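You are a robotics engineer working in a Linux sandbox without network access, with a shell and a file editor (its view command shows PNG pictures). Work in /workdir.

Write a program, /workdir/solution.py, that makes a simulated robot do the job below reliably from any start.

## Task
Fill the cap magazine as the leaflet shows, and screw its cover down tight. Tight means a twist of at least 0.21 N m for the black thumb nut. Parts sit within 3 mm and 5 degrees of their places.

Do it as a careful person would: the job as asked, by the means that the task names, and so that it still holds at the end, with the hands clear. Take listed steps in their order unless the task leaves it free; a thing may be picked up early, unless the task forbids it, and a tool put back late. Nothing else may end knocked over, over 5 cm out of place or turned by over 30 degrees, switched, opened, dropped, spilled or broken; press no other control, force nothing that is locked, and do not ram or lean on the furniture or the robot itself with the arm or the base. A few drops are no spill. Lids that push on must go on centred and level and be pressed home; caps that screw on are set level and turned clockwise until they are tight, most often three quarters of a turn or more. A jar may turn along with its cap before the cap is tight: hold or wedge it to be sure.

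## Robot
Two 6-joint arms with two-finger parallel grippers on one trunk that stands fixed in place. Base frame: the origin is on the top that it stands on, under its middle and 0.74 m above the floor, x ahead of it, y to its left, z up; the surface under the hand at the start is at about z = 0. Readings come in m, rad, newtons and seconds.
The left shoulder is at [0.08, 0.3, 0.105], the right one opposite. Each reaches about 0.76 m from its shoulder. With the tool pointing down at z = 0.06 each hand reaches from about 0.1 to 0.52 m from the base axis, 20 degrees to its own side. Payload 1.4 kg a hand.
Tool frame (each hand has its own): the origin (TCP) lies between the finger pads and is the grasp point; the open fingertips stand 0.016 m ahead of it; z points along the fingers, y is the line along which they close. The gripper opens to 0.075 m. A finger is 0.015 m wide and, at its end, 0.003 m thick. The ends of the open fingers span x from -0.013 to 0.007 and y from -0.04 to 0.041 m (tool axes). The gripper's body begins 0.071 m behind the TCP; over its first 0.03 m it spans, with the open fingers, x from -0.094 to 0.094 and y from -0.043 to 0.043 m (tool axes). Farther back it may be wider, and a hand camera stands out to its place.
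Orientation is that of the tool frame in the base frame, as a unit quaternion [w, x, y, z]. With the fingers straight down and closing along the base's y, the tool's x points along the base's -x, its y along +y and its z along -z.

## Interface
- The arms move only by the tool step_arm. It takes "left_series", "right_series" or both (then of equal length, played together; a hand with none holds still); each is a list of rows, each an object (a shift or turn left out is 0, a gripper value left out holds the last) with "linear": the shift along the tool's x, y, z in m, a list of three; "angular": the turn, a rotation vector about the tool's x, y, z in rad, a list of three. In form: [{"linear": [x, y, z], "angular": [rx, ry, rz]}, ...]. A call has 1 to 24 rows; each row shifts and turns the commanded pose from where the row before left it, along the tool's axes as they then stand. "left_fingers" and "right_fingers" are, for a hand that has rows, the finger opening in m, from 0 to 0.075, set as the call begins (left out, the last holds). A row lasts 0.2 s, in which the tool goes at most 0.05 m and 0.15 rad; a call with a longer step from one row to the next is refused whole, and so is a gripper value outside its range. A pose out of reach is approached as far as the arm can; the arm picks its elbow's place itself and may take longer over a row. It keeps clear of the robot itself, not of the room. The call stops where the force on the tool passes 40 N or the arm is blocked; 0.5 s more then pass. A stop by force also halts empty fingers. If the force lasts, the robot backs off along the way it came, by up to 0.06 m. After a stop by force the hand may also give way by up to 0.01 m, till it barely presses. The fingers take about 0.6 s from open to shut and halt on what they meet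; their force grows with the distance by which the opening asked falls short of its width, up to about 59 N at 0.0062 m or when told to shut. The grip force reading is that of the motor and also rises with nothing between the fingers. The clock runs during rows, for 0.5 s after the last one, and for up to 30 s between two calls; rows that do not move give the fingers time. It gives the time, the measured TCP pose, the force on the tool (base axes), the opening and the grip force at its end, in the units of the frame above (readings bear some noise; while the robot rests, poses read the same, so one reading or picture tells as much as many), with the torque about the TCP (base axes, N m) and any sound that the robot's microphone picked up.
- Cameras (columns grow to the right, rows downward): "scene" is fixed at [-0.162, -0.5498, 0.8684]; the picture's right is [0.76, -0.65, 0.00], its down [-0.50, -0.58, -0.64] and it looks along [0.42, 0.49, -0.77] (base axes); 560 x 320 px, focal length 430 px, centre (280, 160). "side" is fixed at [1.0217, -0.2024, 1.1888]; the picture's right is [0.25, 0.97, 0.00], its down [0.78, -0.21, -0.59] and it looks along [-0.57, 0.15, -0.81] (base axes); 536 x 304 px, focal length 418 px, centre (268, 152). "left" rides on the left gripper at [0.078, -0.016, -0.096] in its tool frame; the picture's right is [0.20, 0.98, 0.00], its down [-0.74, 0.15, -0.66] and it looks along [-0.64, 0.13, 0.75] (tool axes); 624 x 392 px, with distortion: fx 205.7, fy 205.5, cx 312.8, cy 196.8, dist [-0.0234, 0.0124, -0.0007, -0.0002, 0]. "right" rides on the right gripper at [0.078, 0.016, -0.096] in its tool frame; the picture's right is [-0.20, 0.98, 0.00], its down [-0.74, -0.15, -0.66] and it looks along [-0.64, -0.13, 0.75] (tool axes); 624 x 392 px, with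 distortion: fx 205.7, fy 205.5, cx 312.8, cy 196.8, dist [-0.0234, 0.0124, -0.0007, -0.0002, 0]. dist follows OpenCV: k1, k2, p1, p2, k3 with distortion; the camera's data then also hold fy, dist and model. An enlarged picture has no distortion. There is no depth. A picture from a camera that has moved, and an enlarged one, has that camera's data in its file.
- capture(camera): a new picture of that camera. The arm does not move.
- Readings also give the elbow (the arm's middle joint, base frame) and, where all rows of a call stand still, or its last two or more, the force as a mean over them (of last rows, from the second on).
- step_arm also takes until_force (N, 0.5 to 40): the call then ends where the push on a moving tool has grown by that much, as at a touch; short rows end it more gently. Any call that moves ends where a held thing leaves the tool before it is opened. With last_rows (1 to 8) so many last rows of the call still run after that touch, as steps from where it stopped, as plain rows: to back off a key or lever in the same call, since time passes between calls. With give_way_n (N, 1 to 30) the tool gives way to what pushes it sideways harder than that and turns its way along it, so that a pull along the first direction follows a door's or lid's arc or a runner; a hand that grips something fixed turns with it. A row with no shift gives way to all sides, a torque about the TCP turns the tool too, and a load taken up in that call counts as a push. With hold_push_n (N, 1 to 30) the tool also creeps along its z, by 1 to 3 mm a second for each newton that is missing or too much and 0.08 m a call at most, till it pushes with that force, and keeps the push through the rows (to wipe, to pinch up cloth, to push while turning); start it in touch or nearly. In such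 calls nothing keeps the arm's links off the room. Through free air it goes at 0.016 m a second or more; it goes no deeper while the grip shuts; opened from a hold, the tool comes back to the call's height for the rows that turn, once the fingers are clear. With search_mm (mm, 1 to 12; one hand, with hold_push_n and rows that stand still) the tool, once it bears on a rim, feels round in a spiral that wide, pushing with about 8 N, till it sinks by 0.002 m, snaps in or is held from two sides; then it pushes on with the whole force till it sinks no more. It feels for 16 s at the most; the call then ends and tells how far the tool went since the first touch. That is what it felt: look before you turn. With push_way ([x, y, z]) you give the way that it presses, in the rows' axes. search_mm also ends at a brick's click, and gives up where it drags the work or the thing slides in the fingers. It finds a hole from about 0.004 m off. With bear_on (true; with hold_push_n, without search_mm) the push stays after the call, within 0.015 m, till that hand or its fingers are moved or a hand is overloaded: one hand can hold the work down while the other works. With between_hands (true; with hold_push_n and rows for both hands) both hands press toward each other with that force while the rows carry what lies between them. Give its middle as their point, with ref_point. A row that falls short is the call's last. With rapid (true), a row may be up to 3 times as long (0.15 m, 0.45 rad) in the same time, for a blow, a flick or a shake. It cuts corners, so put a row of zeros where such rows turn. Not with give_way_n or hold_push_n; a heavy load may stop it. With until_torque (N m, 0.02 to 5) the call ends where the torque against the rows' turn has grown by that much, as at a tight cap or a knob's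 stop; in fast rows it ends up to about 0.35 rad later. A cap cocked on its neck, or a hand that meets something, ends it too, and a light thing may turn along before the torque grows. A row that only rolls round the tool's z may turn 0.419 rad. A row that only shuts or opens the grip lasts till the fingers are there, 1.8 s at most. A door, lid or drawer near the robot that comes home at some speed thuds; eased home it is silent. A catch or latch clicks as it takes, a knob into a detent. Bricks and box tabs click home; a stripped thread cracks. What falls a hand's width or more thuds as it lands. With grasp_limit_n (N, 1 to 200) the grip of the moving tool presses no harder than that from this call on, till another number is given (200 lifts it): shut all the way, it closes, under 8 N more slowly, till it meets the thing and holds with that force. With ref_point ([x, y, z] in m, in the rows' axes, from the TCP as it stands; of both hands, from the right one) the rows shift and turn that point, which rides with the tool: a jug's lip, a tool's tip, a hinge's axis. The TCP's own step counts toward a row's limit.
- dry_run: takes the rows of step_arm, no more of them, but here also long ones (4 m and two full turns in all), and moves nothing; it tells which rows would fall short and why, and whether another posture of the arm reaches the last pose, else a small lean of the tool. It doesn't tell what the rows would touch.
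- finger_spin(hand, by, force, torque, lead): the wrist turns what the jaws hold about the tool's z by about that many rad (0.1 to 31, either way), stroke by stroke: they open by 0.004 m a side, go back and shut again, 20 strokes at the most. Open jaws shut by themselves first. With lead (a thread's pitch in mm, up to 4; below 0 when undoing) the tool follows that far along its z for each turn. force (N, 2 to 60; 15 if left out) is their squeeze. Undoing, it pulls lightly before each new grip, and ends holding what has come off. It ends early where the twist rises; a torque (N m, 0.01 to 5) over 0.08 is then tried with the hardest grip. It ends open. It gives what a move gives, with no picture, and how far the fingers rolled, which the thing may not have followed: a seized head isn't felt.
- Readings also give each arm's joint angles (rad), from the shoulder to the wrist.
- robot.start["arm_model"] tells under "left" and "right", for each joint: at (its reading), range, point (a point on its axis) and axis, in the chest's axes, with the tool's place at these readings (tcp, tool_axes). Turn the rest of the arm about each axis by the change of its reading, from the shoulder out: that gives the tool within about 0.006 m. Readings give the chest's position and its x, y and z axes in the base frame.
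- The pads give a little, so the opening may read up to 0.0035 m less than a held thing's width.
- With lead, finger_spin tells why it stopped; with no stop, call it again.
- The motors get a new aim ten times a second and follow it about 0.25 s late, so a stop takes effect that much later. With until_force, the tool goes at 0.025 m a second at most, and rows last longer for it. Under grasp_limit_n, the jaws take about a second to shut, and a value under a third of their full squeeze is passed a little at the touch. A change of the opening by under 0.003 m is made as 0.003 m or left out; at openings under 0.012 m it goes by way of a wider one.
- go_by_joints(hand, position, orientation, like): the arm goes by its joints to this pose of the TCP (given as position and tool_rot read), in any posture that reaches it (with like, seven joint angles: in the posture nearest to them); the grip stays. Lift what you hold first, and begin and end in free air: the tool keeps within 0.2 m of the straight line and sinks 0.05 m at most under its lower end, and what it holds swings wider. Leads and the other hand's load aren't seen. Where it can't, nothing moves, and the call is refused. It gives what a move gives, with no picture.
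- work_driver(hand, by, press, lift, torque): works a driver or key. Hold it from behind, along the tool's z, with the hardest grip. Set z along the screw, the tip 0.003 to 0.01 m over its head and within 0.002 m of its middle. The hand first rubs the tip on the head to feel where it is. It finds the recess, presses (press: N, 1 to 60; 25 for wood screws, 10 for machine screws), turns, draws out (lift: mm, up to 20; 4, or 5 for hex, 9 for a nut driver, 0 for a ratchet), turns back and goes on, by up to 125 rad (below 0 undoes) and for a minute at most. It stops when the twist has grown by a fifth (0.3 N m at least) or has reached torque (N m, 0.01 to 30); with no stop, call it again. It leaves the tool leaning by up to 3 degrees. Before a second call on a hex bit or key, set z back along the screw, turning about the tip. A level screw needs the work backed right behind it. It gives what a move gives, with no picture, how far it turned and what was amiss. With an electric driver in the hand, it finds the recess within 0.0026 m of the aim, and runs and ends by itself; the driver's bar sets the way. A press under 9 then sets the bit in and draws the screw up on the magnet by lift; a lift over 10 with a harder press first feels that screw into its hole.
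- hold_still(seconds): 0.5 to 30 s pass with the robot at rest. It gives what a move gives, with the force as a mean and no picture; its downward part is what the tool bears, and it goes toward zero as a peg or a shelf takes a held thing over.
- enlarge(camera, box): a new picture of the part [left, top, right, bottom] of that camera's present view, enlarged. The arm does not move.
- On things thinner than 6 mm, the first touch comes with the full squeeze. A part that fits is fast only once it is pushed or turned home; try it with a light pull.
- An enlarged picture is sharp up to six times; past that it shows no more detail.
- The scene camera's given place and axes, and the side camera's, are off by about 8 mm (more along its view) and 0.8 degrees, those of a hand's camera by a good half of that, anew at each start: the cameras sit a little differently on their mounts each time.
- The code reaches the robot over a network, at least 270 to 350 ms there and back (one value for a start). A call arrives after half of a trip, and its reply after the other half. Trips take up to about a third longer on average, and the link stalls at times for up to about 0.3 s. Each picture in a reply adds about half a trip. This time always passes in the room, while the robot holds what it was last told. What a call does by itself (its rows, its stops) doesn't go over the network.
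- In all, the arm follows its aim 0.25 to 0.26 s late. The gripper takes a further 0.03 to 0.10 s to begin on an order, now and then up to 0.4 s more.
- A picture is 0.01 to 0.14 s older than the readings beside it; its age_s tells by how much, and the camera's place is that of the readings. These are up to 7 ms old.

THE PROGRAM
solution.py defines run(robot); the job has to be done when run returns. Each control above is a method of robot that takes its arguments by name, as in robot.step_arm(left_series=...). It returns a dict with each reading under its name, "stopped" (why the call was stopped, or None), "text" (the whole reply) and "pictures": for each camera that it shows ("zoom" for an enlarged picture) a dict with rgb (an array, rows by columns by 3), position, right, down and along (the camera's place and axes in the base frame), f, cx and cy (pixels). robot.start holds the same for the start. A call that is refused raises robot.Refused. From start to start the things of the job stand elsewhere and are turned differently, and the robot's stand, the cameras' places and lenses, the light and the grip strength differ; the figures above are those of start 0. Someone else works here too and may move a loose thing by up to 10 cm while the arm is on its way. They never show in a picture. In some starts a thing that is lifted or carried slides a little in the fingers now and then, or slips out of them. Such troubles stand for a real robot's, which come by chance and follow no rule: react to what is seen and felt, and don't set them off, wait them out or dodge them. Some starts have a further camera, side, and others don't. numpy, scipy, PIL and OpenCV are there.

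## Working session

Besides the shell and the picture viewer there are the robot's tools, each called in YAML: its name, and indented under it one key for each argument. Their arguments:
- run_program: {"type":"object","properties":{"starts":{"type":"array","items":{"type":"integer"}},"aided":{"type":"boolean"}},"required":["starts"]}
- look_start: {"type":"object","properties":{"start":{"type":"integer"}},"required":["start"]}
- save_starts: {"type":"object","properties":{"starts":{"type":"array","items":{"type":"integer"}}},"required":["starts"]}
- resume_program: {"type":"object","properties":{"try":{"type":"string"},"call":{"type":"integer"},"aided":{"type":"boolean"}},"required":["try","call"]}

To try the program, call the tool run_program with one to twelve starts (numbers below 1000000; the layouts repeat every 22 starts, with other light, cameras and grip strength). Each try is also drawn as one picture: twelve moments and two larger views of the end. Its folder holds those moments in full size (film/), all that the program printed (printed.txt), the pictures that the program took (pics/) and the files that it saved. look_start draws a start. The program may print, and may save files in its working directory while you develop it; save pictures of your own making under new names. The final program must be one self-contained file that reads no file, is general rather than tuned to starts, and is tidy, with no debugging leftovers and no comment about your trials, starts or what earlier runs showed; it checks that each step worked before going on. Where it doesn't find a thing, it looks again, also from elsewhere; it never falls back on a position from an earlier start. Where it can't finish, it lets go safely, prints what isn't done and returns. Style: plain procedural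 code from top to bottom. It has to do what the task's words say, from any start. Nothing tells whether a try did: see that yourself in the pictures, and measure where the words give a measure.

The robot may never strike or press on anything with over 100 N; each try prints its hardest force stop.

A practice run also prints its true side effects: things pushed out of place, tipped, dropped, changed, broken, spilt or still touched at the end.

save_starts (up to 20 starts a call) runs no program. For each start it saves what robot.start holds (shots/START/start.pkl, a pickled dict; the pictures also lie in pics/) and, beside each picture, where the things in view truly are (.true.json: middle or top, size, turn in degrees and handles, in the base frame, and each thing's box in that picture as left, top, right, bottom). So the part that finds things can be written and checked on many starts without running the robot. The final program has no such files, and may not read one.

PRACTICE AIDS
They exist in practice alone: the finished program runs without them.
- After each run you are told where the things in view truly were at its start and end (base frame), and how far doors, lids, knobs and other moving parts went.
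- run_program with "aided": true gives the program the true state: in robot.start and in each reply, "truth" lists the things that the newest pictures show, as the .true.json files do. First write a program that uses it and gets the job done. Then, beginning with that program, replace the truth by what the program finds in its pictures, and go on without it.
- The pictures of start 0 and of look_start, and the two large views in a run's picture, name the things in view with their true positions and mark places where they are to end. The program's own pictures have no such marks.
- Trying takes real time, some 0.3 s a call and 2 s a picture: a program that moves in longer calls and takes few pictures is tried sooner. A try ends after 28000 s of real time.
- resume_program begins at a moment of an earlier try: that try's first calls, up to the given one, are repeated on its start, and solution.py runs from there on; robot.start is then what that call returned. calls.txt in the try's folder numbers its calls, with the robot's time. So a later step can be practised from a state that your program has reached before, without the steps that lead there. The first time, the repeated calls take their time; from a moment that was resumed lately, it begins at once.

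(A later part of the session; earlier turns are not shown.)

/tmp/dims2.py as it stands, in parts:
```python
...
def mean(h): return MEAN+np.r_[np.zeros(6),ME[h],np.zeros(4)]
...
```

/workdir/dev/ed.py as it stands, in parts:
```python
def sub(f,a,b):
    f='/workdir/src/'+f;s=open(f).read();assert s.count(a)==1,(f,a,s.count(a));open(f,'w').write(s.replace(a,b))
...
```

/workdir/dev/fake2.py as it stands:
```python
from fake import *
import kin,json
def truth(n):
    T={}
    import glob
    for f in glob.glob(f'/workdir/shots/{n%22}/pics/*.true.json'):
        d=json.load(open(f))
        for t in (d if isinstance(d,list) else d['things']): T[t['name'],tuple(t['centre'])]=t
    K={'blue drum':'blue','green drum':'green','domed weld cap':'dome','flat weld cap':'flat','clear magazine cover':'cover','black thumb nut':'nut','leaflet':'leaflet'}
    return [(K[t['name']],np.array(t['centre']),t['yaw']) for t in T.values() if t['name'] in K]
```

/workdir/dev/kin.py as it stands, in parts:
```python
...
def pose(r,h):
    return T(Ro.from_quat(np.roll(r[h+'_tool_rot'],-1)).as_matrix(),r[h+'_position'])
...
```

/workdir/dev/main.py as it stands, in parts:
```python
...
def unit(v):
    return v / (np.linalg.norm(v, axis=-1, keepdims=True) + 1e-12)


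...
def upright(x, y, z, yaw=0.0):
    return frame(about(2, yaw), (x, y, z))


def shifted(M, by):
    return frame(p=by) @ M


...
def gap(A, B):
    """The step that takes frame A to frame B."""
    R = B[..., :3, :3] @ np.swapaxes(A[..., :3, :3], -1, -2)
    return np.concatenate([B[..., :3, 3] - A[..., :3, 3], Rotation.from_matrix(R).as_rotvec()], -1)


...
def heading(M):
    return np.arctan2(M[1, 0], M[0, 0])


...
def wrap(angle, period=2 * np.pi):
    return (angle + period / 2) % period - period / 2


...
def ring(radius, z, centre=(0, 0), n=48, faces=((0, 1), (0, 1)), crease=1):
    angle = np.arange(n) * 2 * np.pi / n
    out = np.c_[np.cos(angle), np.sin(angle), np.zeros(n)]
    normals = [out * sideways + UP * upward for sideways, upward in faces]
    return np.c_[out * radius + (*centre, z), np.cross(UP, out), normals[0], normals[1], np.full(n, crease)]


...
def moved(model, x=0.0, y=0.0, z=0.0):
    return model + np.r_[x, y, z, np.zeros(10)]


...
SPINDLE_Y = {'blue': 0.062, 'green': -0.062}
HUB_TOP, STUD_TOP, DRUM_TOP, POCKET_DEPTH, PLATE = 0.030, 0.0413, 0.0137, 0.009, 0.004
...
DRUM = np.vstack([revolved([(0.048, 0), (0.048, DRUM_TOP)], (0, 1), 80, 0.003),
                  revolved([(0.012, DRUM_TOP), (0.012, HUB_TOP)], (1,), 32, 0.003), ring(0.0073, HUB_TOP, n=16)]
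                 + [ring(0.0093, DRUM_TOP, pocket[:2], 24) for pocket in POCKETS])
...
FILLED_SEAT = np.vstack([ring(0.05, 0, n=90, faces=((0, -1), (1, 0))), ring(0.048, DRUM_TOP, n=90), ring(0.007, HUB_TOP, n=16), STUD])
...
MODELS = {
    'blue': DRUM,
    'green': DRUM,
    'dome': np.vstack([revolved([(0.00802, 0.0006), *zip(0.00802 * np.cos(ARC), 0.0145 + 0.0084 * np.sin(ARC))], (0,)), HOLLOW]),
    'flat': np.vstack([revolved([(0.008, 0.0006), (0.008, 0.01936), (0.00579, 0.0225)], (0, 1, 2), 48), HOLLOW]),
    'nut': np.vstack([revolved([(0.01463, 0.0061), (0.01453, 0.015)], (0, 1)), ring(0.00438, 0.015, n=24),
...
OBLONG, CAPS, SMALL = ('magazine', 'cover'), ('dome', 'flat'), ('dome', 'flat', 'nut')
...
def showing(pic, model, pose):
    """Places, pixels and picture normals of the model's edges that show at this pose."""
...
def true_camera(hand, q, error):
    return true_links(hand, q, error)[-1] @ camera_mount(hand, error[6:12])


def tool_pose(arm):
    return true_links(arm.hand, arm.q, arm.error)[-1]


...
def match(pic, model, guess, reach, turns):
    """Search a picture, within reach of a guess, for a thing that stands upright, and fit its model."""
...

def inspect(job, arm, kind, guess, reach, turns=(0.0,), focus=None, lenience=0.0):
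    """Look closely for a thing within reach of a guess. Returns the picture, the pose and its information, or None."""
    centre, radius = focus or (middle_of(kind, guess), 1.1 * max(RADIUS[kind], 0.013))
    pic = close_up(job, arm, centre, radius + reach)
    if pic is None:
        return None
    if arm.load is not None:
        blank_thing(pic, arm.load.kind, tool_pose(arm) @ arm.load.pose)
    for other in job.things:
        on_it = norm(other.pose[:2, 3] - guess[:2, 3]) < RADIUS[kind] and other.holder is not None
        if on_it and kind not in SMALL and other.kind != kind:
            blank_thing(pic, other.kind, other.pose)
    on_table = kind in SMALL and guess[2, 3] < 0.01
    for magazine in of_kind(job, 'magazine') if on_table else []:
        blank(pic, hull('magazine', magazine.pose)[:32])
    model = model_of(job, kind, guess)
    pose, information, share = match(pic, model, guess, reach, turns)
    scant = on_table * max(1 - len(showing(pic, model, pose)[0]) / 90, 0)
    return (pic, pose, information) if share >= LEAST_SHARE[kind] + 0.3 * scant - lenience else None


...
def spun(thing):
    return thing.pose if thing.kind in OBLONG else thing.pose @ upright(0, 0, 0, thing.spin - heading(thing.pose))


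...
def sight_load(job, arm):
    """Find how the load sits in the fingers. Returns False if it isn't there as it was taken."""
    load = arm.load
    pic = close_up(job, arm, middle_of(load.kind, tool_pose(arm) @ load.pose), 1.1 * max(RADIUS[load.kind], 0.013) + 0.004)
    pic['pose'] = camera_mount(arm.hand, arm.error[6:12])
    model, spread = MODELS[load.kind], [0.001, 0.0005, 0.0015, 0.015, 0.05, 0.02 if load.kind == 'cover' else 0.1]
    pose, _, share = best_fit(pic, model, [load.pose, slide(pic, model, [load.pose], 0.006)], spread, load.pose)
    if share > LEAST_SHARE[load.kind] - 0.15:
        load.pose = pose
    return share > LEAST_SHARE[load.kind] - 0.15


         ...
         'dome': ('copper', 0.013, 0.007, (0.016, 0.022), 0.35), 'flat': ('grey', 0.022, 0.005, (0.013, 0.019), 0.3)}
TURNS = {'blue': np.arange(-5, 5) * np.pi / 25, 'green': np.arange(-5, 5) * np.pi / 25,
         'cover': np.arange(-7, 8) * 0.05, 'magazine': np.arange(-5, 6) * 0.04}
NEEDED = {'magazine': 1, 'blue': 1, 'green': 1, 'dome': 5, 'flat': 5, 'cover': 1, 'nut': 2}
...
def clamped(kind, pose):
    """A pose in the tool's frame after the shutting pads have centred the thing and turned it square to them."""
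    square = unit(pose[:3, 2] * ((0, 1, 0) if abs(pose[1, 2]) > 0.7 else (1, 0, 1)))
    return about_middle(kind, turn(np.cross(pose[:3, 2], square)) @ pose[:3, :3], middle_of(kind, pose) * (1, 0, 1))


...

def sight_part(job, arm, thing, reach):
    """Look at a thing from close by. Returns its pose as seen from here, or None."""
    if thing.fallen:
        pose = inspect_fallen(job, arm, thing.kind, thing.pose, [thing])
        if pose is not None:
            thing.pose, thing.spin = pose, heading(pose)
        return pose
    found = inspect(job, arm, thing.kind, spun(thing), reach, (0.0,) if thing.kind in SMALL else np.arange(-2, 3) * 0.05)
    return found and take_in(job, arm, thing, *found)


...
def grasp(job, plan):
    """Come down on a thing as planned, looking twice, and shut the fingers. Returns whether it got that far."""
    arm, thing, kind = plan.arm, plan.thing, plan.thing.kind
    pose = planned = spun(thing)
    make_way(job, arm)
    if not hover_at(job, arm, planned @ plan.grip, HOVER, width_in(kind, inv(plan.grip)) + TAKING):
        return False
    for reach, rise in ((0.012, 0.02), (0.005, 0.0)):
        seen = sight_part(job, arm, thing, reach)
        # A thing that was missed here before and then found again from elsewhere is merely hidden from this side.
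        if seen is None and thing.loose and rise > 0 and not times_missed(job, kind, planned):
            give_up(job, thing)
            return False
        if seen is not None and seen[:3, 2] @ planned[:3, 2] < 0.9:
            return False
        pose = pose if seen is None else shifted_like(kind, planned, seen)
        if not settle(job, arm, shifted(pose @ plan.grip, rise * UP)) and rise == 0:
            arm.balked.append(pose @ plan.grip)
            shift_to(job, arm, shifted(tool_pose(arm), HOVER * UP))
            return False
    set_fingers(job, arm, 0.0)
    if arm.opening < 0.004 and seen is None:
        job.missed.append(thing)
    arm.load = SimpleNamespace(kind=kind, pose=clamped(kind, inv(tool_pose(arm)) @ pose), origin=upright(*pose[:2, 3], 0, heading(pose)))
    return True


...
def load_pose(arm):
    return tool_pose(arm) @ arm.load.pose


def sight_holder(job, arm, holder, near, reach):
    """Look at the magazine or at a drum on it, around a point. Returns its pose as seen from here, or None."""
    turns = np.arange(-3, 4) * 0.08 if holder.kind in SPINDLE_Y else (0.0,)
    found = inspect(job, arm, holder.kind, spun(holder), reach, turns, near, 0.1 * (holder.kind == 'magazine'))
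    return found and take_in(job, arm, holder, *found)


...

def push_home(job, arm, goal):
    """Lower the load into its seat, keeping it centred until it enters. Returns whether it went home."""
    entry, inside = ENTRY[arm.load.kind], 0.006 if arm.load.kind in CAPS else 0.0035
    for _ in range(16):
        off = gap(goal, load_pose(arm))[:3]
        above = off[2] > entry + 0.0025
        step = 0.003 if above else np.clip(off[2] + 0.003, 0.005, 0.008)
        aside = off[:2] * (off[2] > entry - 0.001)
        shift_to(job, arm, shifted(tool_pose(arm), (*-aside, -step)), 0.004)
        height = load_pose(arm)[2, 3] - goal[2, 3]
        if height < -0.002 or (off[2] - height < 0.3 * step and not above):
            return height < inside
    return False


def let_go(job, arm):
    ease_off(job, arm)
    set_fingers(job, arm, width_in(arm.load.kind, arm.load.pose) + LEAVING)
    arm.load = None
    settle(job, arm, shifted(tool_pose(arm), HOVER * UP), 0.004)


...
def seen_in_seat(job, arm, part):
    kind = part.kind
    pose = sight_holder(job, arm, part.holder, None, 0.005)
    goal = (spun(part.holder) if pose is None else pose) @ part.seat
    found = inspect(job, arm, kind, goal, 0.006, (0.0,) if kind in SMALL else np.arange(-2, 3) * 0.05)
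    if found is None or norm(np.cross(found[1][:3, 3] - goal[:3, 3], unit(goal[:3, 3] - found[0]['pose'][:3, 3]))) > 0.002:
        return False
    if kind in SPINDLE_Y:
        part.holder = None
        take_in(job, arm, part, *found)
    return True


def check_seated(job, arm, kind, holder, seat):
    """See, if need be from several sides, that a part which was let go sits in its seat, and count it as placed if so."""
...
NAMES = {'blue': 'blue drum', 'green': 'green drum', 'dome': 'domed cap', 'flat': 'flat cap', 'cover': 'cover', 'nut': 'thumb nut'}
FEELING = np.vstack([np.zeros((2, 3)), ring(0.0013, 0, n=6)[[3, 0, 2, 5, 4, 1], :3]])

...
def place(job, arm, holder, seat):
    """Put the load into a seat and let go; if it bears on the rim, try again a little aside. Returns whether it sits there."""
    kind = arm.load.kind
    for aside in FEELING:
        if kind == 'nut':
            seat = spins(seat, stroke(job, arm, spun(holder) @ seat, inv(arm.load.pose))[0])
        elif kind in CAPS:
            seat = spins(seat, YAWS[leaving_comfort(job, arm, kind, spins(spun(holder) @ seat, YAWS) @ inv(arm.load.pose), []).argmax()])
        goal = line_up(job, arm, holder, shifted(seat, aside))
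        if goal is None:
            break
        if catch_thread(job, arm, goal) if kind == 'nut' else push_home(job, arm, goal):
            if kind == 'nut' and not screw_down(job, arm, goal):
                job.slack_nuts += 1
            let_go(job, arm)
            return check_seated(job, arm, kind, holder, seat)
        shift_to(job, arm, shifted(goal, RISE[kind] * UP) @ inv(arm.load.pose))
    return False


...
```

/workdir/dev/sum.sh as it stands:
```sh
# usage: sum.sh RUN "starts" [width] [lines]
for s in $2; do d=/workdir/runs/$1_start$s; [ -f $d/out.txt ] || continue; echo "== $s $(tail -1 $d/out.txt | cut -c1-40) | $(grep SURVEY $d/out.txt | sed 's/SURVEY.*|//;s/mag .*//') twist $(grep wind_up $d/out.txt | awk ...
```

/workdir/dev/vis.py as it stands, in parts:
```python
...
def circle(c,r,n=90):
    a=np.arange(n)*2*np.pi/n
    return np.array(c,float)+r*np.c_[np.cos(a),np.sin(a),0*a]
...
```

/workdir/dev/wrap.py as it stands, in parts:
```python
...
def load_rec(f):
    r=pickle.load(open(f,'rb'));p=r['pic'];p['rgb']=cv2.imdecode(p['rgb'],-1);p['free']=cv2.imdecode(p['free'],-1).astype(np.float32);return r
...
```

```bash
cd /workdir && cp -r src /tmp/src_034 && cat > /tmp/e.py <<'EOF'
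import sys; sys.path.insert(0,'dev')
from ed import sub, redef
sub('75_survey.py', """TURNS = {'blue': np.arange(-5, 5) * np.pi / 25, 'green': np.arange(-5, 5) * np.pi / 25,
""", """TURNS = {'blue': np.arange(-7, 7) * np.pi / 35, 'green': np.arange(-7, 7) * np.pi / 35,
""")
sub('70_look.py', """def inspect(job, arm, kind, guess, reach, turns=(0.0,), focus=None, lenience=0.0):""", """def inspect(job, arm, kind, guess, reach, turns, focus=None, lenience=0.0):""")
sub('80_handle.py', """def sight_part(job, arm, thing, reach):""", """def slight_turns(kind):
    \"\"\"The turns to try for a thing that was seen before; a drum's rim would fit at any, so it gets them all.\"\"\"
    return TURNS[kind] if kind in SPINDLE_Y else np.arange(-2, 3) * 0.05 if kind == 'cover' else (0.0,)


def sight_part(job, arm, thing, reach):""")
sub('80_handle.py', """spun(thing), reach, (0.0,) if thing.kind in SMALL else np.arange(-2, 3) * 0.05)""", """spun(thing), reach, slight_turns(thing.kind))""")
sub('80_handle.py', """    turns = np.arange(-3, 4) * 0.08 if holder.kind in SPINDLE_Y else (0.0,)
    found = inspect(job, arm, holder.kind, spun(holder), reach, turns, near,""", """    found = inspect(job, arm, holder.kind, spun(holder), reach, slight_turns(holder.kind), near,""")
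sub('80_handle.py', """goal, 0.006, (0.0,) if kind in SMALL else np.arange(-2, 3) * 0.05)""", """goal, 0.006, slight_turns(kind))""")
sub('80_handle.py', """        if seen is not None and seen[:3, 2] @ planned[:3, 2] < 0.9:
            return False
""", """        if seen is not None and (seen[:3, 2] @ planned[:3, 2] < 0.9 or (kind in SPINDLE_Y and abs(gap(planned, seen)[5]) > 0.1)):
            return False
""")
sub('80_handle.py', """    arm.load = SimpleNamespace(kind=kind, pose=clamped(kind, inv(tool_pose(arm)) @ pose), origin=upright(*pose[:2, 3], 0, heading(pose)))
""", """    arm.load = SimpleNamespace(kind=kind, pose=clamped(kind, inv(tool_pose(arm)) @ pose), deeper=0.0,
                               origin=upright(*pose[:2, 3], 0, heading(pose)))
""")
sub('70_look.py', """        load.pose = pose
""", """        load.pose = shifted(pose, load.deeper * unit(pose[:3, 3] - pic['pose'][:3, 3]))
""")
sub('80_handle.py', """def let_go(job, arm):""", """def learn_from_rim(arm, goal):
    \"\"\"A cap that meets the rim early lies deeper along the line of sight than it looks.\"\"\"
    foot = load_pose(arm)[:3, 3]
    early = np.clip(foot[2] - goal[2, 3] - POCKET_DEPTH, -0.002, 0.002)
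    arm.load.deeper = np.clip(arm.load.deeper + early / unit(true_camera(arm.hand, arm.q, arm.error)[:3, 3] - foot)[2], 0, 0.006)


def let_go(job, arm):""")
sub('90_run.py', """            return check_seated(job, arm, kind, holder, seat)
""", """            return check_seated(job, arm, kind, holder, seat)
        if kind in CAPS:
            learn_from_rim(arm, goal)
""")
sub('90_run.py', "np.zeros((2, 3)), ring(0.0013", "np.zeros((3, 3)), ring(0.0013")
EOF
python3 /tmp/e.py && python3 dev/build.py && diff dev/final_034.py dev/main.py | grep -c '^>' && cat > /tmp/t.py <<'EOF'
import sys,glob,time;sys.path.insert(0,'/workdir/dev')
from wrap import *
from multiprocessing import Pool
def work(f):
    r=pickle.load(open(f,'rb'))
    if r['what']!='match' or r['kind'] not in SPINDLE_Y or len(r['turns'])==10 or r['share']<.55: return None
    r=load_rec(f);p=r['pic'];out=[]
    for off in (0,0.45,-0.3):
        t=time.time();pose,_,share=match(p,DRUM,r['guess']@upright(0,0,0,off),r['reach'],TURNS['blue'])
        out.append((wrap(gap(r['pose'],pose)[5],2*np.pi/5),gap(r['pose'],pose)[5],share-r['share'],time.time()-t))
    return f,r['share'],out
fs=sorted(glob.glob('runs/035_start*/rec/*.pkl'))
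with Pool(os.cpu_count()) as P: R=[x for x in P.map(work,fs,8) if x]
print(len(R))
for k in range(3):
    d=np.array([x[2][k][0] for x in R]);print('case',k,'|d| pct',np.percentile(np.abs(d),[50,95,99,100]).round(4),'n>0.03',np.sum(np.abs(d)>.03),'time',np.mean([x[2][k][3] for x in R]).round(2))
for f,s,o in R:
    if max(abs(x[0]) for x in o)>.03 or abs(o[0][1])>.03: print(f[9:],round(s,2),np.round(o,2)[:,:3].tolist())
EOF
nproc; OMP_NUM_THREADS=1 timeout 560 python3 /tmp/t.py 2>&1 | head -30
```

```text
24
2
320
case 0 |d| pct [0. 0. 0. 0.] n>0.03 0 time 0.06
case 1 |d| pct [0.    0.001 0.024 0.087] n>0.03 3 time 0.06
case 2 |d| pct [0.    0.003 0.023 0.066] n>0.03 2 time 0.06
start110/rec/00470.pkl 0.81 [[0.0, 0.0, 0.0], [0.09, 0.09, 0.01], [0.0, 0.0, -0.0]]
start122/rec/00777.pkl 0.85 [[0.0, 0.0, 0.0], [-0.02, -0.02, -0.05], [-0.05, -0.05, -0.04]]
start144/rec/00651.pkl 0.77 [[0.0, 0.0, 0.0], [0.03, 0.03, -0.01], [-0.02, -0.02, -0.02]]
start88/rec/00770.pkl 0.9 [[0.0, 0.0, 0.0], [-0.07, -0.07, -0.04], [-0.07, -0.07, -0.03]]
```

run_program:
  starts: [88,100,115,116,117,118,119,120]
  aided: false

```text
start 88: the program ran to its end; ended at 1483 s after 1140 calls; force stops 0; side effects: none; picture: runs/036_start88/film.png
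truly, at the start (base frame, m): blue drum middle [0.191, 0.221, 0.015], turned 70.0 degrees; domed weld cap middle [0.518, 0.323, 0.011], turned 180.0 degrees; domed weld cap middle [0.525, 0.225, 0.011], turned -154.0 degrees; domed weld cap middle [0.198, 0.128, 0.011], turned 166.0 degrees; domed weld cap middle [0.361, 0.38, 0.011], turned -142.0 degrees; domed weld cap middle [0.528, 0.076, 0.011], turned -11.0 degrees; green drum middle [0.135, -0.068, 0.015], turned -99.0 degrees; flat weld cap middle [0.286, -0.199, 0.011], turned 97.0 degrees; flat weld cap middle [0.377, -0.412, 0.011], turned -137.0 degrees; flat weld cap middle [0.524, -0.354, 0.011], turned 76.0 degrees; flat weld cap middle [0.168, -0.224, 0.011], turned -5.0 degrees; flat weld cap middle [0.149, -0.183, 0.011], turned -4.0 degrees; clear magazine cover middle [0.443, 0.005, 0.013], turned -89.0 degrees; black thumb nut middle [0.237, -0.383, 0.008], turned 175.0 degrees; black thumb nut middle [0.291, -0.269, 0.008], turned 102.0 degrees; leaflet middle [0.654, -0.025, 0.133], turned -90.0 degrees
truly, at the end (base frame, m): blue drum middle [0.3, 0.062, 0.045], turned 53.0 degrees; domed weld cap middle [0.29, 0.094, 0.046], turned 136.0 degrees; domed weld cap middle [0.327, 0.041, 0.046], turned 68.0 degrees; domed weld cap middle [0.328, 0.081, 0.046], turned 162.0 degrees; domed weld cap middle [0.289, 0.029, 0.046], turned 152.0 degrees; domed weld cap middle [0.266, 0.062, 0.046], turned -27.0 degrees; green drum middle [0.3, -0.062, 0.045], turned -162.0 degrees; flat weld cap middle [0.327, -0.082, 0.046], turned 124.0 degrees; flat weld cap middle [0.289, -0.03, 0.046], turned -51.0 degrees; flat weld cap middle [0.289, -0.095, 0.046], turned 133.0 degrees; flat weld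 cap middle [0.266, -0.062, 0.046], turned 31.0 degrees; flat weld cap middle [0.327, -0.042, 0.046], turned 21.0 degrees; clear magazine cover middle [0.301, 0.0, 0.074], turned -90.0 degrees; black thumb nut middle [0.3, 0.062, 0.072], turned -51.0 degrees; black thumb nut middle [0.3, -0.062, 0.072], turned -150.0 degrees
The magazine is filled and its cover is screwed down tight.

start 100: the program ran to its end; ended at 1209 s after 871 calls; force stops 0; side effects: none; picture: runs/036_start100/film.png
truly, at the start (base frame, m): blue drum middle [0.353, 0.371, 0.015], turned -70.0 degrees; domed weld cap middle [0.13, 0.278, 0.011], turned 141.0 degrees; domed weld cap middle [0.124, -0.054, 0.011], turned -5.0 degrees; domed weld cap middle [0.211, 0.179, 0.011], turned -170.0 degrees; domed weld cap middle [0.437, 0.098, 0.011], turned -155.0 degrees; green drum middle [0.01, -0.114, 0.015], turned 7.0 degrees; flat weld cap middle [0.177, -0.275, 0.011], turned 40.0 degrees; flat weld cap middle [0.263, -0.394, 0.011], turned -35.0 degrees; flat weld cap middle [0.438, -0.258, 0.011], turned 82.0 degrees; flat weld cap middle [0.484, -0.273, 0.011], turned 92.0 degrees; flat weld cap middle [0.207, -0.345, 0.011], turned -20.0 degrees; clear magazine cover middle [0.392, -0.05, 0.013], turned -100.0 degrees; black thumb nut middle [0.176, -0.415, 0.008], turned -167.0 degrees; black thumb nut middle [0.248, -0.264, 0.008], turned -95.0 degrees; leaflet middle [0.594, -0.003, 0.133], turned -86.0 degrees
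truly, at the end (base frame, m): blue drum middle [0.25, 0.012, 0.045], turned -162.0 degrees; domed weld cap middle [0.239, 0.043, 0.046], turned -154.0 degrees; domed weld cap middle [0.278, 0.032, 0.046], turned 76.0 degrees; domed weld cap middle [0.216, 0.011, 0.046], turned 10.0 degrees; domed weld cap middle [0.24, -0.02, 0.046], turned 147.0 degrees; domed weld cap middle [0.278, -0.008, 0.046], turned 177.0 degrees; green drum middle [0.25, -0.112, 0.045], turned 126.0 degrees; flat weld cap middle [0.241, -0.145, 0.046], turned 135.0 degrees; flat weld cap middle [0.278, -0.132, 0.046], turned 90.0 degrees; flat weld cap middle [0.278, -0.093, 0.046], turned 130.0 degrees; clear magazine cover middle [0.25, -0.05, 0.074], turned -90.0 degrees; black thumb nut middle [0.25, -0.112, 0.072], turned 16.0 degrees; black thumb nut middle [0.25, 0.012, 0.072], turned 24.0 degrees
The magazine is filled and its cover is screwed down tight.

start 115: the program ran to its end; ended at 1299 s after 932 calls; force stops 0; side effects: none; picture: runs/036_start115/film.png
truly, at the start (base frame, m): blue drum middle [0.155, 0.172, 0.015], turned 111.0 degrees; domed weld cap middle [0.32, 0.255, 0.011], turned 124.0 degrees; domed weld cap middle [0.488, 0.44, 0.011], turned -106.0 degrees; domed weld cap middle [0.226, 0.31, 0.011], turned 158.0 degrees; domed weld cap middle [0.385, 0.47, 0.011], turned 137.0 degrees; domed weld cap middle [0.295, 0.446, 0.011], turned 85.0 degrees; green drum middle [0.123, -0.083, 0.015], turned -69.0 degrees; flat weld cap middle [0.145, 0.011, 0.011], turned 178.0 degrees; flat weld cap middle [0.192, -0.28, 0.011], turned -115.0 degrees; flat weld cap middle [0.515, -0.094, 0.011], turned -114.0 degrees; flat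 weld cap middle [0.297, -0.145, 0.011], turned -153.0 degrees; flat weld cap middle [0.496, -0.213, 0.011], turned 85.0 degrees; clear magazine cover middle [0.429, 0.09, 0.013], turned -88.0 degrees; black thumb nut middle [0.252, -0.24, 0.008], turned -53.0 degrees; black thumb nut middle [0.278, -0.084, 0.008], turned 97.0 degrees; leaflet middle [0.641, 0.127, 0.133], turned -91.0 degrees
truly, at the end (base frame, m): blue drum middle [0.3, 0.162, 0.045], turned 126.0 degrees; domed weld cap middle [0.328, 0.142, 0.046], turned -177.0 degrees; domed weld cap middle [0.267, 0.162, 0.046], turned -159.0 degrees; domed weld cap middle [0.328, 0.181, 0.046], turned 124.0 degrees; domed weld cap middle [0.29, 0.194, 0.046], turned 35.0 degrees; green drum middle [0.3, 0.038, 0.045], turned -17.0 degrees; flat weld cap middle [0.328, 0.019, 0.046], turned -158.0 degrees; flat weld cap middle [0.266, 0.039, 0.046], turned -1.0 degrees; flat weld cap middle [0.328, 0.059, 0.046], turned -88.0 degrees; flat weld cap middle [0.29, 0.071, 0.046], turned -117.0 degrees; flat weld cap middle [0.291, 0.006, 0.046], turned 132.0 degrees; clear magazine cover middle [0.3, 0.101, 0.074], turned -90.0 degrees; black thumb nut middle [0.3, 0.038, 0.072], turned 55.0 degrees; black thumb nut middle [0.3, 0.162, 0.072], turned -180.0 degrees
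The magazine is filled and its cover is screwed down tight.

start 116: the program ran to its end; ended at 1363 s after 931 calls; force stops 0; side effects: none; picture: runs/036_start116/film.png
truly, at the start (base frame, m): blue drum middle [0.308, 0.357, 0.015], turned -25.0 degrees; domed weld cap middle [0.34, 0.468, 0.011], turned -113.0 degrees; domed weld cap middle [0.511, 0.251, 0.011], turned 100.0 degrees; domed weld cap middle [0.398, 0.516, 0.011], turned 177.0 degrees; domed weld cap middle [0.169, 0.346, 0.011], turned -21.0 degrees; domed weld cap middle [0.436, 0.247, 0.011], turned -145.0 degrees; green drum middle [0.198, -0.153, 0.015], turned 15.0 degrees; flat weld cap middle [0.494, -0.052, 0.011], turned 34.0 degrees; flat weld cap middle [0.205, 0.101, 0.011], turned 140.0 degrees; flat weld cap middle [0.299, -0.109, 0.011], turned 160.0 degrees; flat weld cap middle [0.492, -0.251, 0.011], turned -103.0 degrees; flat weld cap middle [0.118, 0.06, 0.011], turned 112.0 degrees; clear magazine cover middle [0.446, 0.102, 0.013], turned -90.0 degrees; black thumb nut middle [0.258, -0.318, 0.008], turned 89.0 degrees; black thumb nut middle [0.308, -0.249, 0.008], turned -114.0 degrees; leaflet middle [0.627, -0.007, 0.133], turned -93.0 degrees
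truly, at the end (base frame, m): blue drum middle [0.3, 0.162, 0.045], turned -90.0 degrees; domed weld cap middle [0.29, 0.195, 0.046], turned -131.0 degrees; domed weld cap middle [0.328, 0.142, 0.046], turned 85.0 degrees; domed weld cap middle [0.328, 0.182, 0.046], turned 126.0 degrees; domed weld cap middle [0.267, 0.161, 0.046], turned -87.0 degrees; domed weld cap middle [0.29, 0.129, 0.046], turned 159.0 degrees; green drum middle [0.3, 0.038, 0.045], turned 55.0 degrees; flat weld cap middle [0.29, 0.006, 0.046], turned 58.0 degrees; flat weld cap middle [0.329, 0.019, 0.046], turned 161.0 degrees; flat weld cap middle [0.29, 0.07, 0.046], turned 179.0 degrees; flat weld cap middle [0.267, 0.038, 0.046], turned -75.0 degrees; flat weld cap middle [0.328, 0.058, 0.046], turned 178.0 degrees; clear magazine cover middle [0.301, 0.099, 0.074], turned -90.0 degrees; black thumb nut middle [0.3, 0.038, 0.072], turned -142.0 degrees; black thumb nut middle [0.3, 0.162, 0.072], turned -33.0 degrees
The magazine is filled and its cover is screwed down tight.

start 117: the program ran to its end; ended at 1404 s after 970 calls; force stops 0; side effects: none; picture: runs/036_start117/film.png
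truly, at the start (base frame, m): blue drum middle [0.217, 0.452, 0.015], turned 96.0 degrees; domed weld cap middle [0.145, 0.324, 0.011], turned -42.0 degrees; domed weld cap middle [0.526, 0.321, 0.011], turned 128.0 degrees; domed weld cap middle [0.457, 0.487, 0.011], turned 114.0 degrees; domed weld cap middle [0.074, 0.143, 0.011], turned 68.0 degrees; domed weld cap middle [0.322, 0.298, 0.011], turned 1.0 degrees; green drum middle [0.258, -0.134, 0.015], turned -97.0 degrees; flat weld cap middle [0.151, -0.183, 0.011], turned 101.0 degrees; flat weld cap middle [0.358, -0.257, 0.011], turned -34.0 degrees; flat weld cap middle [0.317, -0.333, 0.011], turned -112.0 degrees; flat weld cap middle [0.512, -0.051, 0.011], turned 167.0 degrees; flat weld cap middle [0.414, -0.049, 0.011], turned -124.0 degrees; clear magazine cover middle [0.449, 0.098, 0.013], turned -91.0 degrees; black thumb nut middle [0.139, 0.011, 0.008], turned -97.0 degrees; black thumb nut middle [0.152, -0.278, 0.008], turned -130.0 degrees; leaflet middle [0.648, 0.075, 0.133], turned -88.0 degrees
truly, at the end (base frame, m): blue drum middle [0.3, 0.162, 0.045], turned 54.0 degrees; domed weld cap middle [0.29, 0.13, 0.046], turned 123.0 degrees; domed weld cap middle [0.328, 0.142, 0.046], turned 90.0 degrees; domed weld cap middle [0.328, 0.181, 0.046], turned 113.0 degrees; domed weld cap middle [0.266, 0.162, 0.046], turned 122.0 degrees; domed weld cap middle [0.29, 0.194, 0.046], turned -52.0 degrees; green drum middle [0.3, 0.038, 0.045], turned -90.0 degrees; flat weld cap middle [0.29, 0.071, 0.046], turned 158.0 degrees; flat weld cap middle [0.327, 0.059, 0.046], turned 12.0 degrees; flat weld cap middle [0.328, 0.019, 0.046], turned -48.0 degrees; flat weld cap middle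 [0.266, 0.039, 0.046], turned -178.0 degrees; flat weld cap middle [0.29, 0.006, 0.046], turned -140.0 degrees; clear magazine cover middle [0.299, 0.101, 0.074], turned -90.0 degrees; black thumb nut middle [0.3, 0.038, 0.072], turned -23.0 degrees; black thumb nut middle [0.3, 0.162, 0.072], turned -167.0 degrees
The magazine is filled and its cover is screwed down tight.

start 118: the program ran to its end; ended at 1274 s after 906 calls; force stops 0; side effects: none; picture: runs/036_start118/film.png
truly, at the start (base frame, m): blue drum middle [0.587, 0.386, 0.015], turned 114.0 degrees; domed weld cap middle [0.237, 0.277, 0.011], turned -99.0 degrees; domed weld cap middle [0.491, 0.257, 0.011], turned 12.0 degrees; domed weld cap middle [0.132, 0.197, 0.011], turned 42.0 degrees; domed weld cap middle [0.335, 0.456, 0.011], turned -148.0 degrees; domed weld cap middle [0.442, 0.233, 0.011], turned -117.0 degrees; green drum middle [0.177, -0.09, 0.015], turned -124.0 degrees; flat weld cap middle [0.293, -0.257, 0.011], turned 170.0 degrees; flat weld cap middle [0.536, -0.2, 0.011], turned 150.0 degrees; flat weld cap middle [0.061, -0.095, 0.011], turned -90.0 degrees; flat weld cap middle [0.318, -0.121, 0.011], turned 107.0 degrees; flat weld cap middle [0.287, -0.217, 0.011], turned 41.0 degrees; clear magazine cover middle [0.473, 0.075, 0.013], turned -91.0 degrees; black thumb nut middle [0.2, 0.03, 0.008], turned 47.0 degrees; black thumb nut middle [0.506, -0.103, 0.008], turned -22.0 degrees; leaflet middle [0.647, 0.075, 0.133], turned -92.0 degrees
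truly, at the end (base frame, m): blue drum middle [0.3, 0.162, 0.045], turned 54.0 degrees; domed weld cap middle [0.327, 0.142, 0.046], turned -16.0 degrees; domed weld cap middle [0.291, 0.194, 0.046], turned -103.0 degrees; green drum middle [0.3, 0.038, 0.045], turned -90.0 degrees; flat weld cap middle [0.29, 0.071, 0.046], turned -132.0 degrees; flat weld cap middle [0.29, 0.006, 0.046], turned -171.0 degrees; flat weld cap middle [0.328, 0.058, 0.046], turned -1.0 degrees; flat weld cap middle [0.328, 0.018, 0.046], turned 124.0 degrees; flat weld cap middle [0.266, 0.039, 0.046], turned 58.0 degrees; clear magazine cover middle [0.3, 0.1, 0.074], turned -90.0 degrees; black thumb nut middle [0.3, 0.162, 0.072], turned -150.0 degrees; black thumb nut middle [0.3, 0.038, 0.072], turned 42.0 degrees; gate bolt middle [0.537, -0.548, 0.36], slid to 0.0 (shut 0.0, open 0.05)
truly, parts that move: gate bolt slides from 0 (shut) to 50 (open) mm: 0 at the start, 0 to 0 on the way, 0 at the end
The magazine is filled and its cover is screwed down tight.

start 119: the program ran to its end; ended at 1248 s after 906 calls; force stops 0; side effects: none; picture: runs/036_start119/film.png
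truly, at the start (base frame, m): blue drum middle [0.061, 0.126, 0.015], turned -174.0 degrees; domed weld cap middle [0.498, 0.263, 0.011], turned 30.0 degrees; domed weld cap middle [0.378, 0.377, 0.011], turned 60.0 degrees; domed weld cap middle [0.194, 0.144, 0.011], turned 59.0 degrees; domed weld cap middle [0.157, 0.12, 0.011], turned 66.0 degrees; domed weld cap middle [0.489, 0.173, 0.011], turned -177.0 degrees; green drum middle [0.334, -0.402, 0.015], turned 149.0 degrees; flat weld cap middle [0.169, 0.019, 0.011], turned -26.0 degrees; flat weld cap middle [0.19, -0.113, 0.011], turned -11.0 degrees; flat weld cap middle [0.511, -0.36, 0.011], turned 12.0 degrees; flat weld cap middle [0.265, -0.2, 0.011], turned -94.0 degrees; flat weld cap middle [0.175, -0.071, 0.011], turned 28.0 degrees; clear magazine cover middle [0.452, -0.028, 0.013], turned -96.0 degrees; black thumb nut middle [0.129, -0.16, 0.008], turned -170.0 degrees; black thumb nut middle [0.307, -0.192, 0.008], turned -9.0 degrees; leaflet middle [0.644, -0.026, 0.133], turned -90.0 degrees
truly, at the end (base frame, m): blue drum middle [0.3, 0.062, 0.045], turned -162.0 degrees; domed weld cap middle [0.29, 0.029, 0.046], turned -27.0 degrees; domed weld cap middle [0.328, 0.081, 0.046], turned 45.0 degrees; domed weld cap middle [0.266, 0.061, 0.046], turned 27.0 degrees; domed weld cap middle [0.328, 0.042, 0.046], turned 94.0 degrees; domed weld cap middle [0.289, 0.094, 0.046], turned 149.0 degrees; green drum middle [0.3, -0.062, 0.045], turned -162.0 degrees; flat weld cap middle [0.289, -0.095, 0.046], turned -43.0 degrees; flat weld cap middle [0.29, -0.03, 0.046], turned 4.0 degrees; flat weld cap middle [0.267, -0.062, 0.046], turned 65.0 degrees; flat weld cap middle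 [0.328, -0.042, 0.046], turned -71.0 degrees; flat weld cap middle [0.328, -0.083, 0.046], turned -15.0 degrees; clear magazine cover middle [0.3, 0.0, 0.074], turned -90.0 degrees; black thumb nut middle [0.3, -0.062, 0.072], turned -90.0 degrees; black thumb nut middle [0.3, 0.062, 0.072], turned 84.0 degrees
The magazine is filled and its cover is screwed down tight.

start 120: the program ran to its end; ended at 1571 s after 1106 calls; force stops 0; side effects: none; picture: runs/036_start120/film.png
truly, at the start (base frame, m): blue drum middle [0.012, 0.128, 0.015], turned -131.0 degrees; domed weld cap middle [0.53, 0.331, 0.011], turned 89.0 degrees; domed weld cap middle [0.454, 0.286, 0.011], turned -45.0 degrees; domed weld cap middle [0.54, 0.287, 0.011], turned 10.0 degrees; domed weld cap middle [0.426, 0.227, 0.011], turned -121.0 degrees; domed weld cap middle [0.144, 0.102, 0.011], turned 128.0 degrees; green drum middle [0.195, -0.217, 0.015], turned 168.0 degrees; flat weld cap middle [-0.001, -0.181, 0.011], turned -108.0 degrees; flat weld cap middle [0.101, -0.002, 0.011], turned 91.0 degrees; flat weld cap middle [0.276, -0.341, 0.011], turned 32.0 degrees; flat weld cap middle [0.21, -0.31, 0.011], turned -16.0 degrees; flat weld cap middle [0.45, -0.288, 0.011], turned -22.0 degrees; clear magazine cover middle [0.376, 0.058, 0.013], turned -91.0 degrees; black thumb nut middle [0.484, -0.243, 0.008], turned 168.0 degrees; black thumb nut middle [0.153, -0.097, 0.008], turned 86.0 degrees; leaflet middle [0.573, 0.026, 0.133], turned -93.0 degrees
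truly, at the end (base frame, m): blue drum middle [0.25, 0.112, 0.045], turned -91.0 degrees; domed weld cap middle [0.24, 0.145, 0.046], turned 47.0 degrees; domed weld cap middle [0.238, 0.08, 0.046], turned -112.0 degrees; domed weld cap middle [0.277, 0.092, 0.046], turned -3.0 degrees; domed weld cap middle [0.216, 0.113, 0.046], turned 67.0 degrees; domed weld cap middle [0.277, 0.132, 0.046], turned -172.0 degrees; green drum middle [0.25, -0.012, 0.045], turned -162.0 degrees; flat weld cap middle [0.239, -0.043, 0.046], turned -144.0 degrees; flat weld cap middle [0.239, 0.021, 0.046], turned 86.0 degrees; flat weld cap middle [0.278, -0.031, 0.046], turned 48.0 degrees; flat weld cap middle [0.216, -0.011, 0.046], turned 106.0 degrees; flat weld cap middle [0.277, 0.009, 0.046], turned 30.0 degrees; clear magazine cover middle [0.25, 0.051, 0.074], turned -90.0 degrees; black thumb nut middle [0.25, -0.012, 0.072], turned -55.0 degrees; black thumb nut middle [0.25, 0.112, 0.072], turned -179.0 degrees
The magazine is filled and its cover is screwed down tight.
```

```bash
cd /workdir && bash dev/sum.sh 036 "100 115 116 117 118 119 120" 110 6; echo; grep -E "push_home|catch_thread|pick |SET DOWN|wind_up" runs/036_start88/out.txt | sed 's/  */ /g;s/push_home/ph/' | cut -c1-78
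```

```text
== 100 [869 1199] CHECKPOINT 15 869 | [246 214]  {'cover': 1}  twist 0.27 0.34 0.23 0.44 
[313 308] RELAY dome [0.126 0.279] (([0.23, 0.45]), (0.10037594591568942))
[374 398] pick dome False open 31.9 left 0.79 8 [0.207 0.18 ]
[377 400] FIND AGAIN dome [0.203 0.182 0.064] lacking False [([ 0.117, -0.054]), ([ 0.129, -0.116]), ([0.118, 
== 115 [931 1294] CHECKPOINT 15 931 | [258 225]  {}  twist 0.345 0.31 0.33 0.38 
[540 591] push_home False [ 1.2 2.4 9.4 5.5 -7.2 2.2] F [2.7, 0.9, 6.1]
== 116 [930 1358] CHECKPOINT 15 930 | [233 222]  {'cover': 1}  twist 0.325 0.325 0.385 0.3 0.32 0.34 
[782 1052] RELAY nut [ 0.307 -0.244] (([0.41, 0. ]), (0.7485037479836418))
[804 1085] SET DOWN [0.41 0. ] 0 True
[804 1085] FIND AGAIN nut [ 0.409 -0.001 0.05 ] lacking False [([ 0.41, -0. ])]
== 117 [969 1397] CHECKPOINT 15 969 | [238 220]  {}  twist 0.29 0.32 0.31 0.32 0.35 
[416 463] STOP step_arm stopped in row 4 (left hand): the held thing left the tool; the commanded pose is now 
[416 463] pick dome False open 0.0 left 0.75 16 [0.472 0.488]
[419 465] FIND AGAIN dome [0.469 0.486 0.056] lacking False [([0.337, 0.297]), ([0.469, 0.489])]
[671 784] RELAY nut [ 0.166 -0.282] (([ 0.23, -0.06]), (0.5675764932918672))
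[675 795] settle FAILED [ 0.4 2.6 -9.6 4.5 4.3 4.2]
[677 797] settle FAILED [ 0.8 2.6 -28.3 4.1 2.1 2. ]
== 118 [905 1267] CHECKPOINT 15 905 | [259 232]  {}  twist 0.355 0.335 
[708 816] catch_thread False [-0.7 -0.4 16.1] F [-0.4, -0.3, -2.2]
[788 1014] RELAY nut [ 0.513 -0.099] (([0.41, 0. ]), (0.6596955628208697))
[813 1050] SET DOWN [0.41 0. ] 0 True
[813 1050] FIND AGAIN nut [ 0.407 -0.002 0.058] lacking False [([ 0.411, -0. ])]
== 119 [904 1239] CHECKPOINT 15 904 | [249 223]  {}  twist 0.34 0.295 0.325 0.325 
== 120 [1105 1565] CHECKPOINT 15 1105 | [241 196]  {'cover': 1}  twist 0.25 0.32 0.32 0.295 0.305 0.305 
[244 212] pick blue False open 40.0 left 0.63 16 [0.01 0.129]
[247 217] FIND AGAIN blue [0.006 0.133 0.071] lacking False [([0.08 , 0.132])]
[458 469] STOP step_arm stopped in row 4 (left hand): the held thing left the tool; the commanded pose is now 
[458 469] pick dome False open 0.0 left 0.82 8 [0.427 0.221]
[461 471] FIND AGAIN dome [0.423 0.222 0.056] lacking False [([0.415, 0.217])]
[461 471] TIPPING dome [0.415 0.217 0.008] [-0.595 -0.804 0. ] ('left', 40, (0.0), (0.29))

[261 233] pick blue True open 23.0 left 0.7 16 [0.199 0.225]
[276 250] ph True [-1.2 0.7 0.5 -0.5 4.3 -6.2] F [1.6, -2.8, 8.7]
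[295 278] pick green True open 23.0 right 0.71 16 [ 0.144 -0.066]
[312 300] ph True [ 0.1 1.6 -0.1 9. -10.1 0.6] F [0.7, 1.0, 5.3]
[333 329] pick dome True open 13.7 left 0.64 23 [0.537 0.081]
[346 344] ph False [ 1.7 -2.1 10.5 -12.4 -14. -0.1] F [1.5, -1.3, 6.5]
[362 360] ph True [ 0.8 -0.9 -0.9 -11. -14. -9.3] F [0.5, -0.7, 6.6]
[381 382] pick dome True open 14.4 left 0.74 16 [0.533 0.23 ]
[394 398] ph False [-0.3 -0.2 10.9 -6.1 -3.5 -5.5] F [1.7, -1.0, 4.1]
[411 417] ph True [ 0.7 -0.3 3.6 0.6 1.1 2.9] F [3.8, -3.2, 6.9]
[430 441] pick dome True open 14.0 left 0.74 16 [0.524 0.331]
[444 457] ph False [-1.1 -0.2 11. -4.3 -2.2 -0.9] F [1.1, 0.6, 6.4]
[458 471] ph True [-0.8 0.1 1.3 -8.7 -7.7 -0. ] F [0.7, -0.4, 4.4]
[472 488] pick dome True open 14.0 left 0.77 8 [0.367 0.387]
[486 505] ph True [-1.4 0.5 3.6 -0.7 -0.5 -0.7] F [2.4, -1.9, 5.8]
[504 525] pick dome True open 14.4 left 0.76 8 [0.206 0.131]
[517 540] ph True [-1. 0.3 2.8 -3.9 -1. 3.6] F [2.4, -1.3, 4.6]
[536 566] pick flat True open 14.4 right 0.7 16 [ 0.538 -0.348]
[550 582] ph True [ 1. -0. 0.4 7.5 -11.2 -1.9] F [0.3, -0.1, 6.7]
[568 603] pick flat True open 14.4 right 0.72 8 [ 0.18 -0.223]
[583 619] ph True [-0. 0.8 -0.1 3.4 -2.1 -5.1] F [1.8, 2.0, 8.2]
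[600 638] pick flat True open 14.4 right 0.73 16 [ 0.161 -0.181]
[617 657] ph True [-0.1 0.6 0.4 5.4 -8.7 4.5] F [2.3, 1.6, 5.5]
[636 679] pick flat True open 14.4 right 0.74 16 [ 0.391 -0.408]
[650 696] ph True [ 0.4 0.2 0.5 4.9 -8. -1.9] F [2.3, 2.0, 8.7]
[667 715] pick flat True open 14.4 right 0.73 8 [ 0.298 -0.196]
[684 734] ph True [ 0.6 0.2 0.4 4.9 -8.1 -5.9] F [3.4, 2.4, 7.8]
[703 761] pick cover True open 15.5 left 0.56 23 [0.451 0.011]
[716 775] ph False [ 0.6 -1.1 12.5 -9.4 -9.5 -2. ] F [1.5, -3.7, 4.9]
[729 788] ph False [ 0.9 -1.1 12.8 -11.6 -11.8 0.1] F [-3.3, 0.8, 3.5]
[740 798] ph False [ 0.8 -1.5 12.5 -7.3 -8.5 -1.2] F [1.1, -3.1, 5.2]
[751 809] ph False [ 0.2 -0.4 12.8 -13.4 -17.3 -1.8] F [1.1, -2.4, 5.6]
[765 823] ph False [ 0.5 -0.5 12.9 -7. -8.8 -0.3] F [1.5, -1.9, 5.1]
[776 834] ph False [ 0.5 -0.1 12.7 -12.1 -17.3 -0.9] F [2.4, -3.2, 5.5]
[792 850] ph False [ 0.3 0.5 13.3 -14. -16.1 -2.2] F [2.4, -5.3, 6.2]
[804 862] ph False [ -1. -1. 12.9 -13.5 -13. -1.3] F [-2.5, 3.4, 1.9]
[816 873] ph False [ 0.9 -0.8 12.8 -8. -6.3 -1.4] F [-0.2, -2.5, 6.3]
[825 886] ph True [ 0.9 0.6 0.8 -5.3 -1.1 1.4] F [1.7, -2.7, 3.0]
[828 890] SET DOWN [0.466 0.002] 1 True
[842 904] pick cover True open 15.5 left 0.53 23 [0.469 0.001]
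[854 917] ph False [ -0.2 -0.5 13.1 -9. -11.8 -1. ] F [3.0, -6.4, 5.5]
[866 929] ph False [ 0.1 -0.3 12.8 -10.8 -10. -0.3] F [0.6, -3.6, 5.1]
[881 944] ph False [ 1.2 -0.8 12.9 -17.8 -14.3 2.3] F [-1.6, 1.6, 4.6]
[896 959] ph True [-0.9 0.3 1.3 -2.1 10. 1.3] F [0.7, -4.9, 12.3]
[911 980] pick nut True open 28.8 right 0.69 8 [ 0.305 -0.266]
[922 1001] catch_thread True [ 1.6 -0.1 5.6] F [3.8, 2.9, 3.0]
[983 1162] wind_up 0.345 idle 0.095
[996 1181] pick nut True open 28.8 right 1.0 0 [ 0.252 -0.381]
[1002 1191] ph True [-0.1 -0.2 3.3 -1.7 -5.4 -3.1] F [-0.9, -0.2, 9.1]
[1007 1196] SET DOWN [ 0.2 -0.12] 0 True
[1021 1221] pick nut True open 28.4 left 0.58 8 [ 0.198 -0.122]
[1033 1242] catch_thread True [-0.9 -0.6 7.4] F [2.9, -2.4, 2.4]
[1095 1412] wind_up 0.27 idle 0.09
[1116 1444] wind_up 0.33 idle 0.09
[1135 1474] wind_up 0.32 idle 0.09
```

```bash
cd /workdir && python3 - <<'EOF'
import glob,re,numpy as np
rows=[];fin={'cover':[],'blue':[],'green':[]}
E={'cover':11.3,'blue':41.3,'green':41.3}
for f in sorted(glob.glob('runs/03[12356]_start*/out.txt')):
    kind=None;st=[]
    for l in open(f):
        m=re.search(r'\] pick (\w+) True',l)
        if m: kind=m.group(1);st=[]
        m=re.search(r'push_home (\w+) \[([^\]]*)\] F \[([^\]]*)\]',l)
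        if m and kind in E:
            v=[float(x) for x in m.group(2).split()]
            if m.group(1)=='False': st.append((v[2]-E[kind],np.hypot(v[0],v[1])))
            else: last=(v[2],list(st))
        if re.search(r'SEATED (cover|blue|green) True',l) and kind in E:
            fin[kind].append(last[0])
            if last[1]: rows.append((f.split('/')[1],kind,last[0],last[1]))
            kind=None
for k,v in fin.items(): print(k,len(v),np.percentile(v,[0,10,50,90,100]))
for r in sorted(rows,key=lambda r:(r[1],r[2])): print(r[0],r[1],r[2],' '.join(f'{h:+.1f}/{d:.1f}' for h,d in r[3]))
EOF
awk -F'[][ ]' '$2>=700 && $2<=730' runs/036_start88/out.txt | sed 's/  */ /g' | cut -c1-140 | head -20
cat > /tmp/y.py <<'EOF'
import sys,glob;sys.path.insert(0,'/workdir/dev')
from wrap import *
T=[]
fs=[f for f in sorted(glob.glob('runs/036_start88/rec/*.pkl')) if 704<=int(f[-9:-4])<=714][-2:]
for f in fs:
    r=load_rec(f);p=r['pic'];k=2.4
    model=MODELS['cover'] if r['kind']=='cover' else np.vstack([moved(FILLED_SEAT,y=y) for y in SPINDLE_Y.values()])
    im=cv2.resize(p['rgb'],None,fx=k,fy=k,interpolation=cv2.INTER_CUBIC)
    for u,v in showing(p,model,r['pose'])[1]: cv2.circle(im,(int(round((u+.5)*k-.5)),int(round((v+.5)*k-.5))),1,(255,255,0),-1)
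    T.append(np.pad(im,((0,900),(0,900),(0,0)))[:560,:1500]);print(r['n'],r['kind'],r['share'],p['f'])
cv2.imwrite('/tmp/a.png',np.vstack(T)[...,::-1])
EOF
OMP_NUM_THREADS=1 timeout 200 python3 /tmp/y.py
```

```text
cover 36 [-0.3  -0.    0.55  1.05  1.6 ]
blue 38 [-1.3  -1.2  -0.9  -0.04  0.9 ]
green 38 [-1.6  -1.33 -0.65  0.06  0.3 ]
036_start88 cover 1.3 +1.8/0.5 +1.5/0.3 +1.6/1.4
035_start111 green -0.0 -11.3/2.3
[703 761] load cover ok=True share 0.87 p [ 7.7 0.2 24.9] up [-0.388 0.002 -0.922] open 15.5
[703 761] pick cover True open 15.5 left 0.56 23 [0.451 0.011]
[705 764] match magazine share 0.96 d [ 0.1 1. 0.1 -0.3 1. -5.5]
[706 764] load cover ok=True share 0.90 p [ 8.1 0.1 24.4] up [-0.394 0.003 -0.919] open 15.5
[710 768] match magazine share 0.94 d [ 0.6 1.1 0.3 -1. 0.2 -3.1]
[711 768] load cover ok=True share 0.85 p [ 8.2 0.1 24.3] up [-0.394 0.003 -0.919] open 15.5
[714 773] line_up [-0.3 0.5 14.4 3. 1.3 2.1]
[716 775] steps [ 0.2 -0.5 12.5] 0N [ 0.6 -1.1 12.5] 5N
[716 775] push_home False [ 0.6 -1.1 12.5 -9.4 -9.5 -2. ] F [1.5, -3.7, 4.9]
[719 778] match magazine share 0.96 d [ 0.3 0.9 0.1 -1.2 1.7 -2.6]
[720 778] load cover ok=True share 0.90 p [ 8.3 0.1 24.2] up [-0.396 0.003 -0.918] open 15.5
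[725 783] match magazine share 0.94 d [ 0.8 1.1 -0. -0.9 0.2 -0.8]
[726 783] load cover ok=True share 0.86 p [ 8.2 0.1 24.2] up [-0.394 0.003 -0.919] open 15.5
[727 785] line_up [ 0.4 -0.7 15.3 -1.6 -4. -0.1]
[729 788] steps [ 0. -0.5 12.6] -1N [ 0.9 -1.1 12.8] 4N
[729 788] push_home False [ 0.9 -1.1 12.8 -11.6 -11.8 0.1] F [-3.3, 0.8, 3.5]
710 magazine 0.9375 240.4
711 cover 0.8505747126436781 201.4
```

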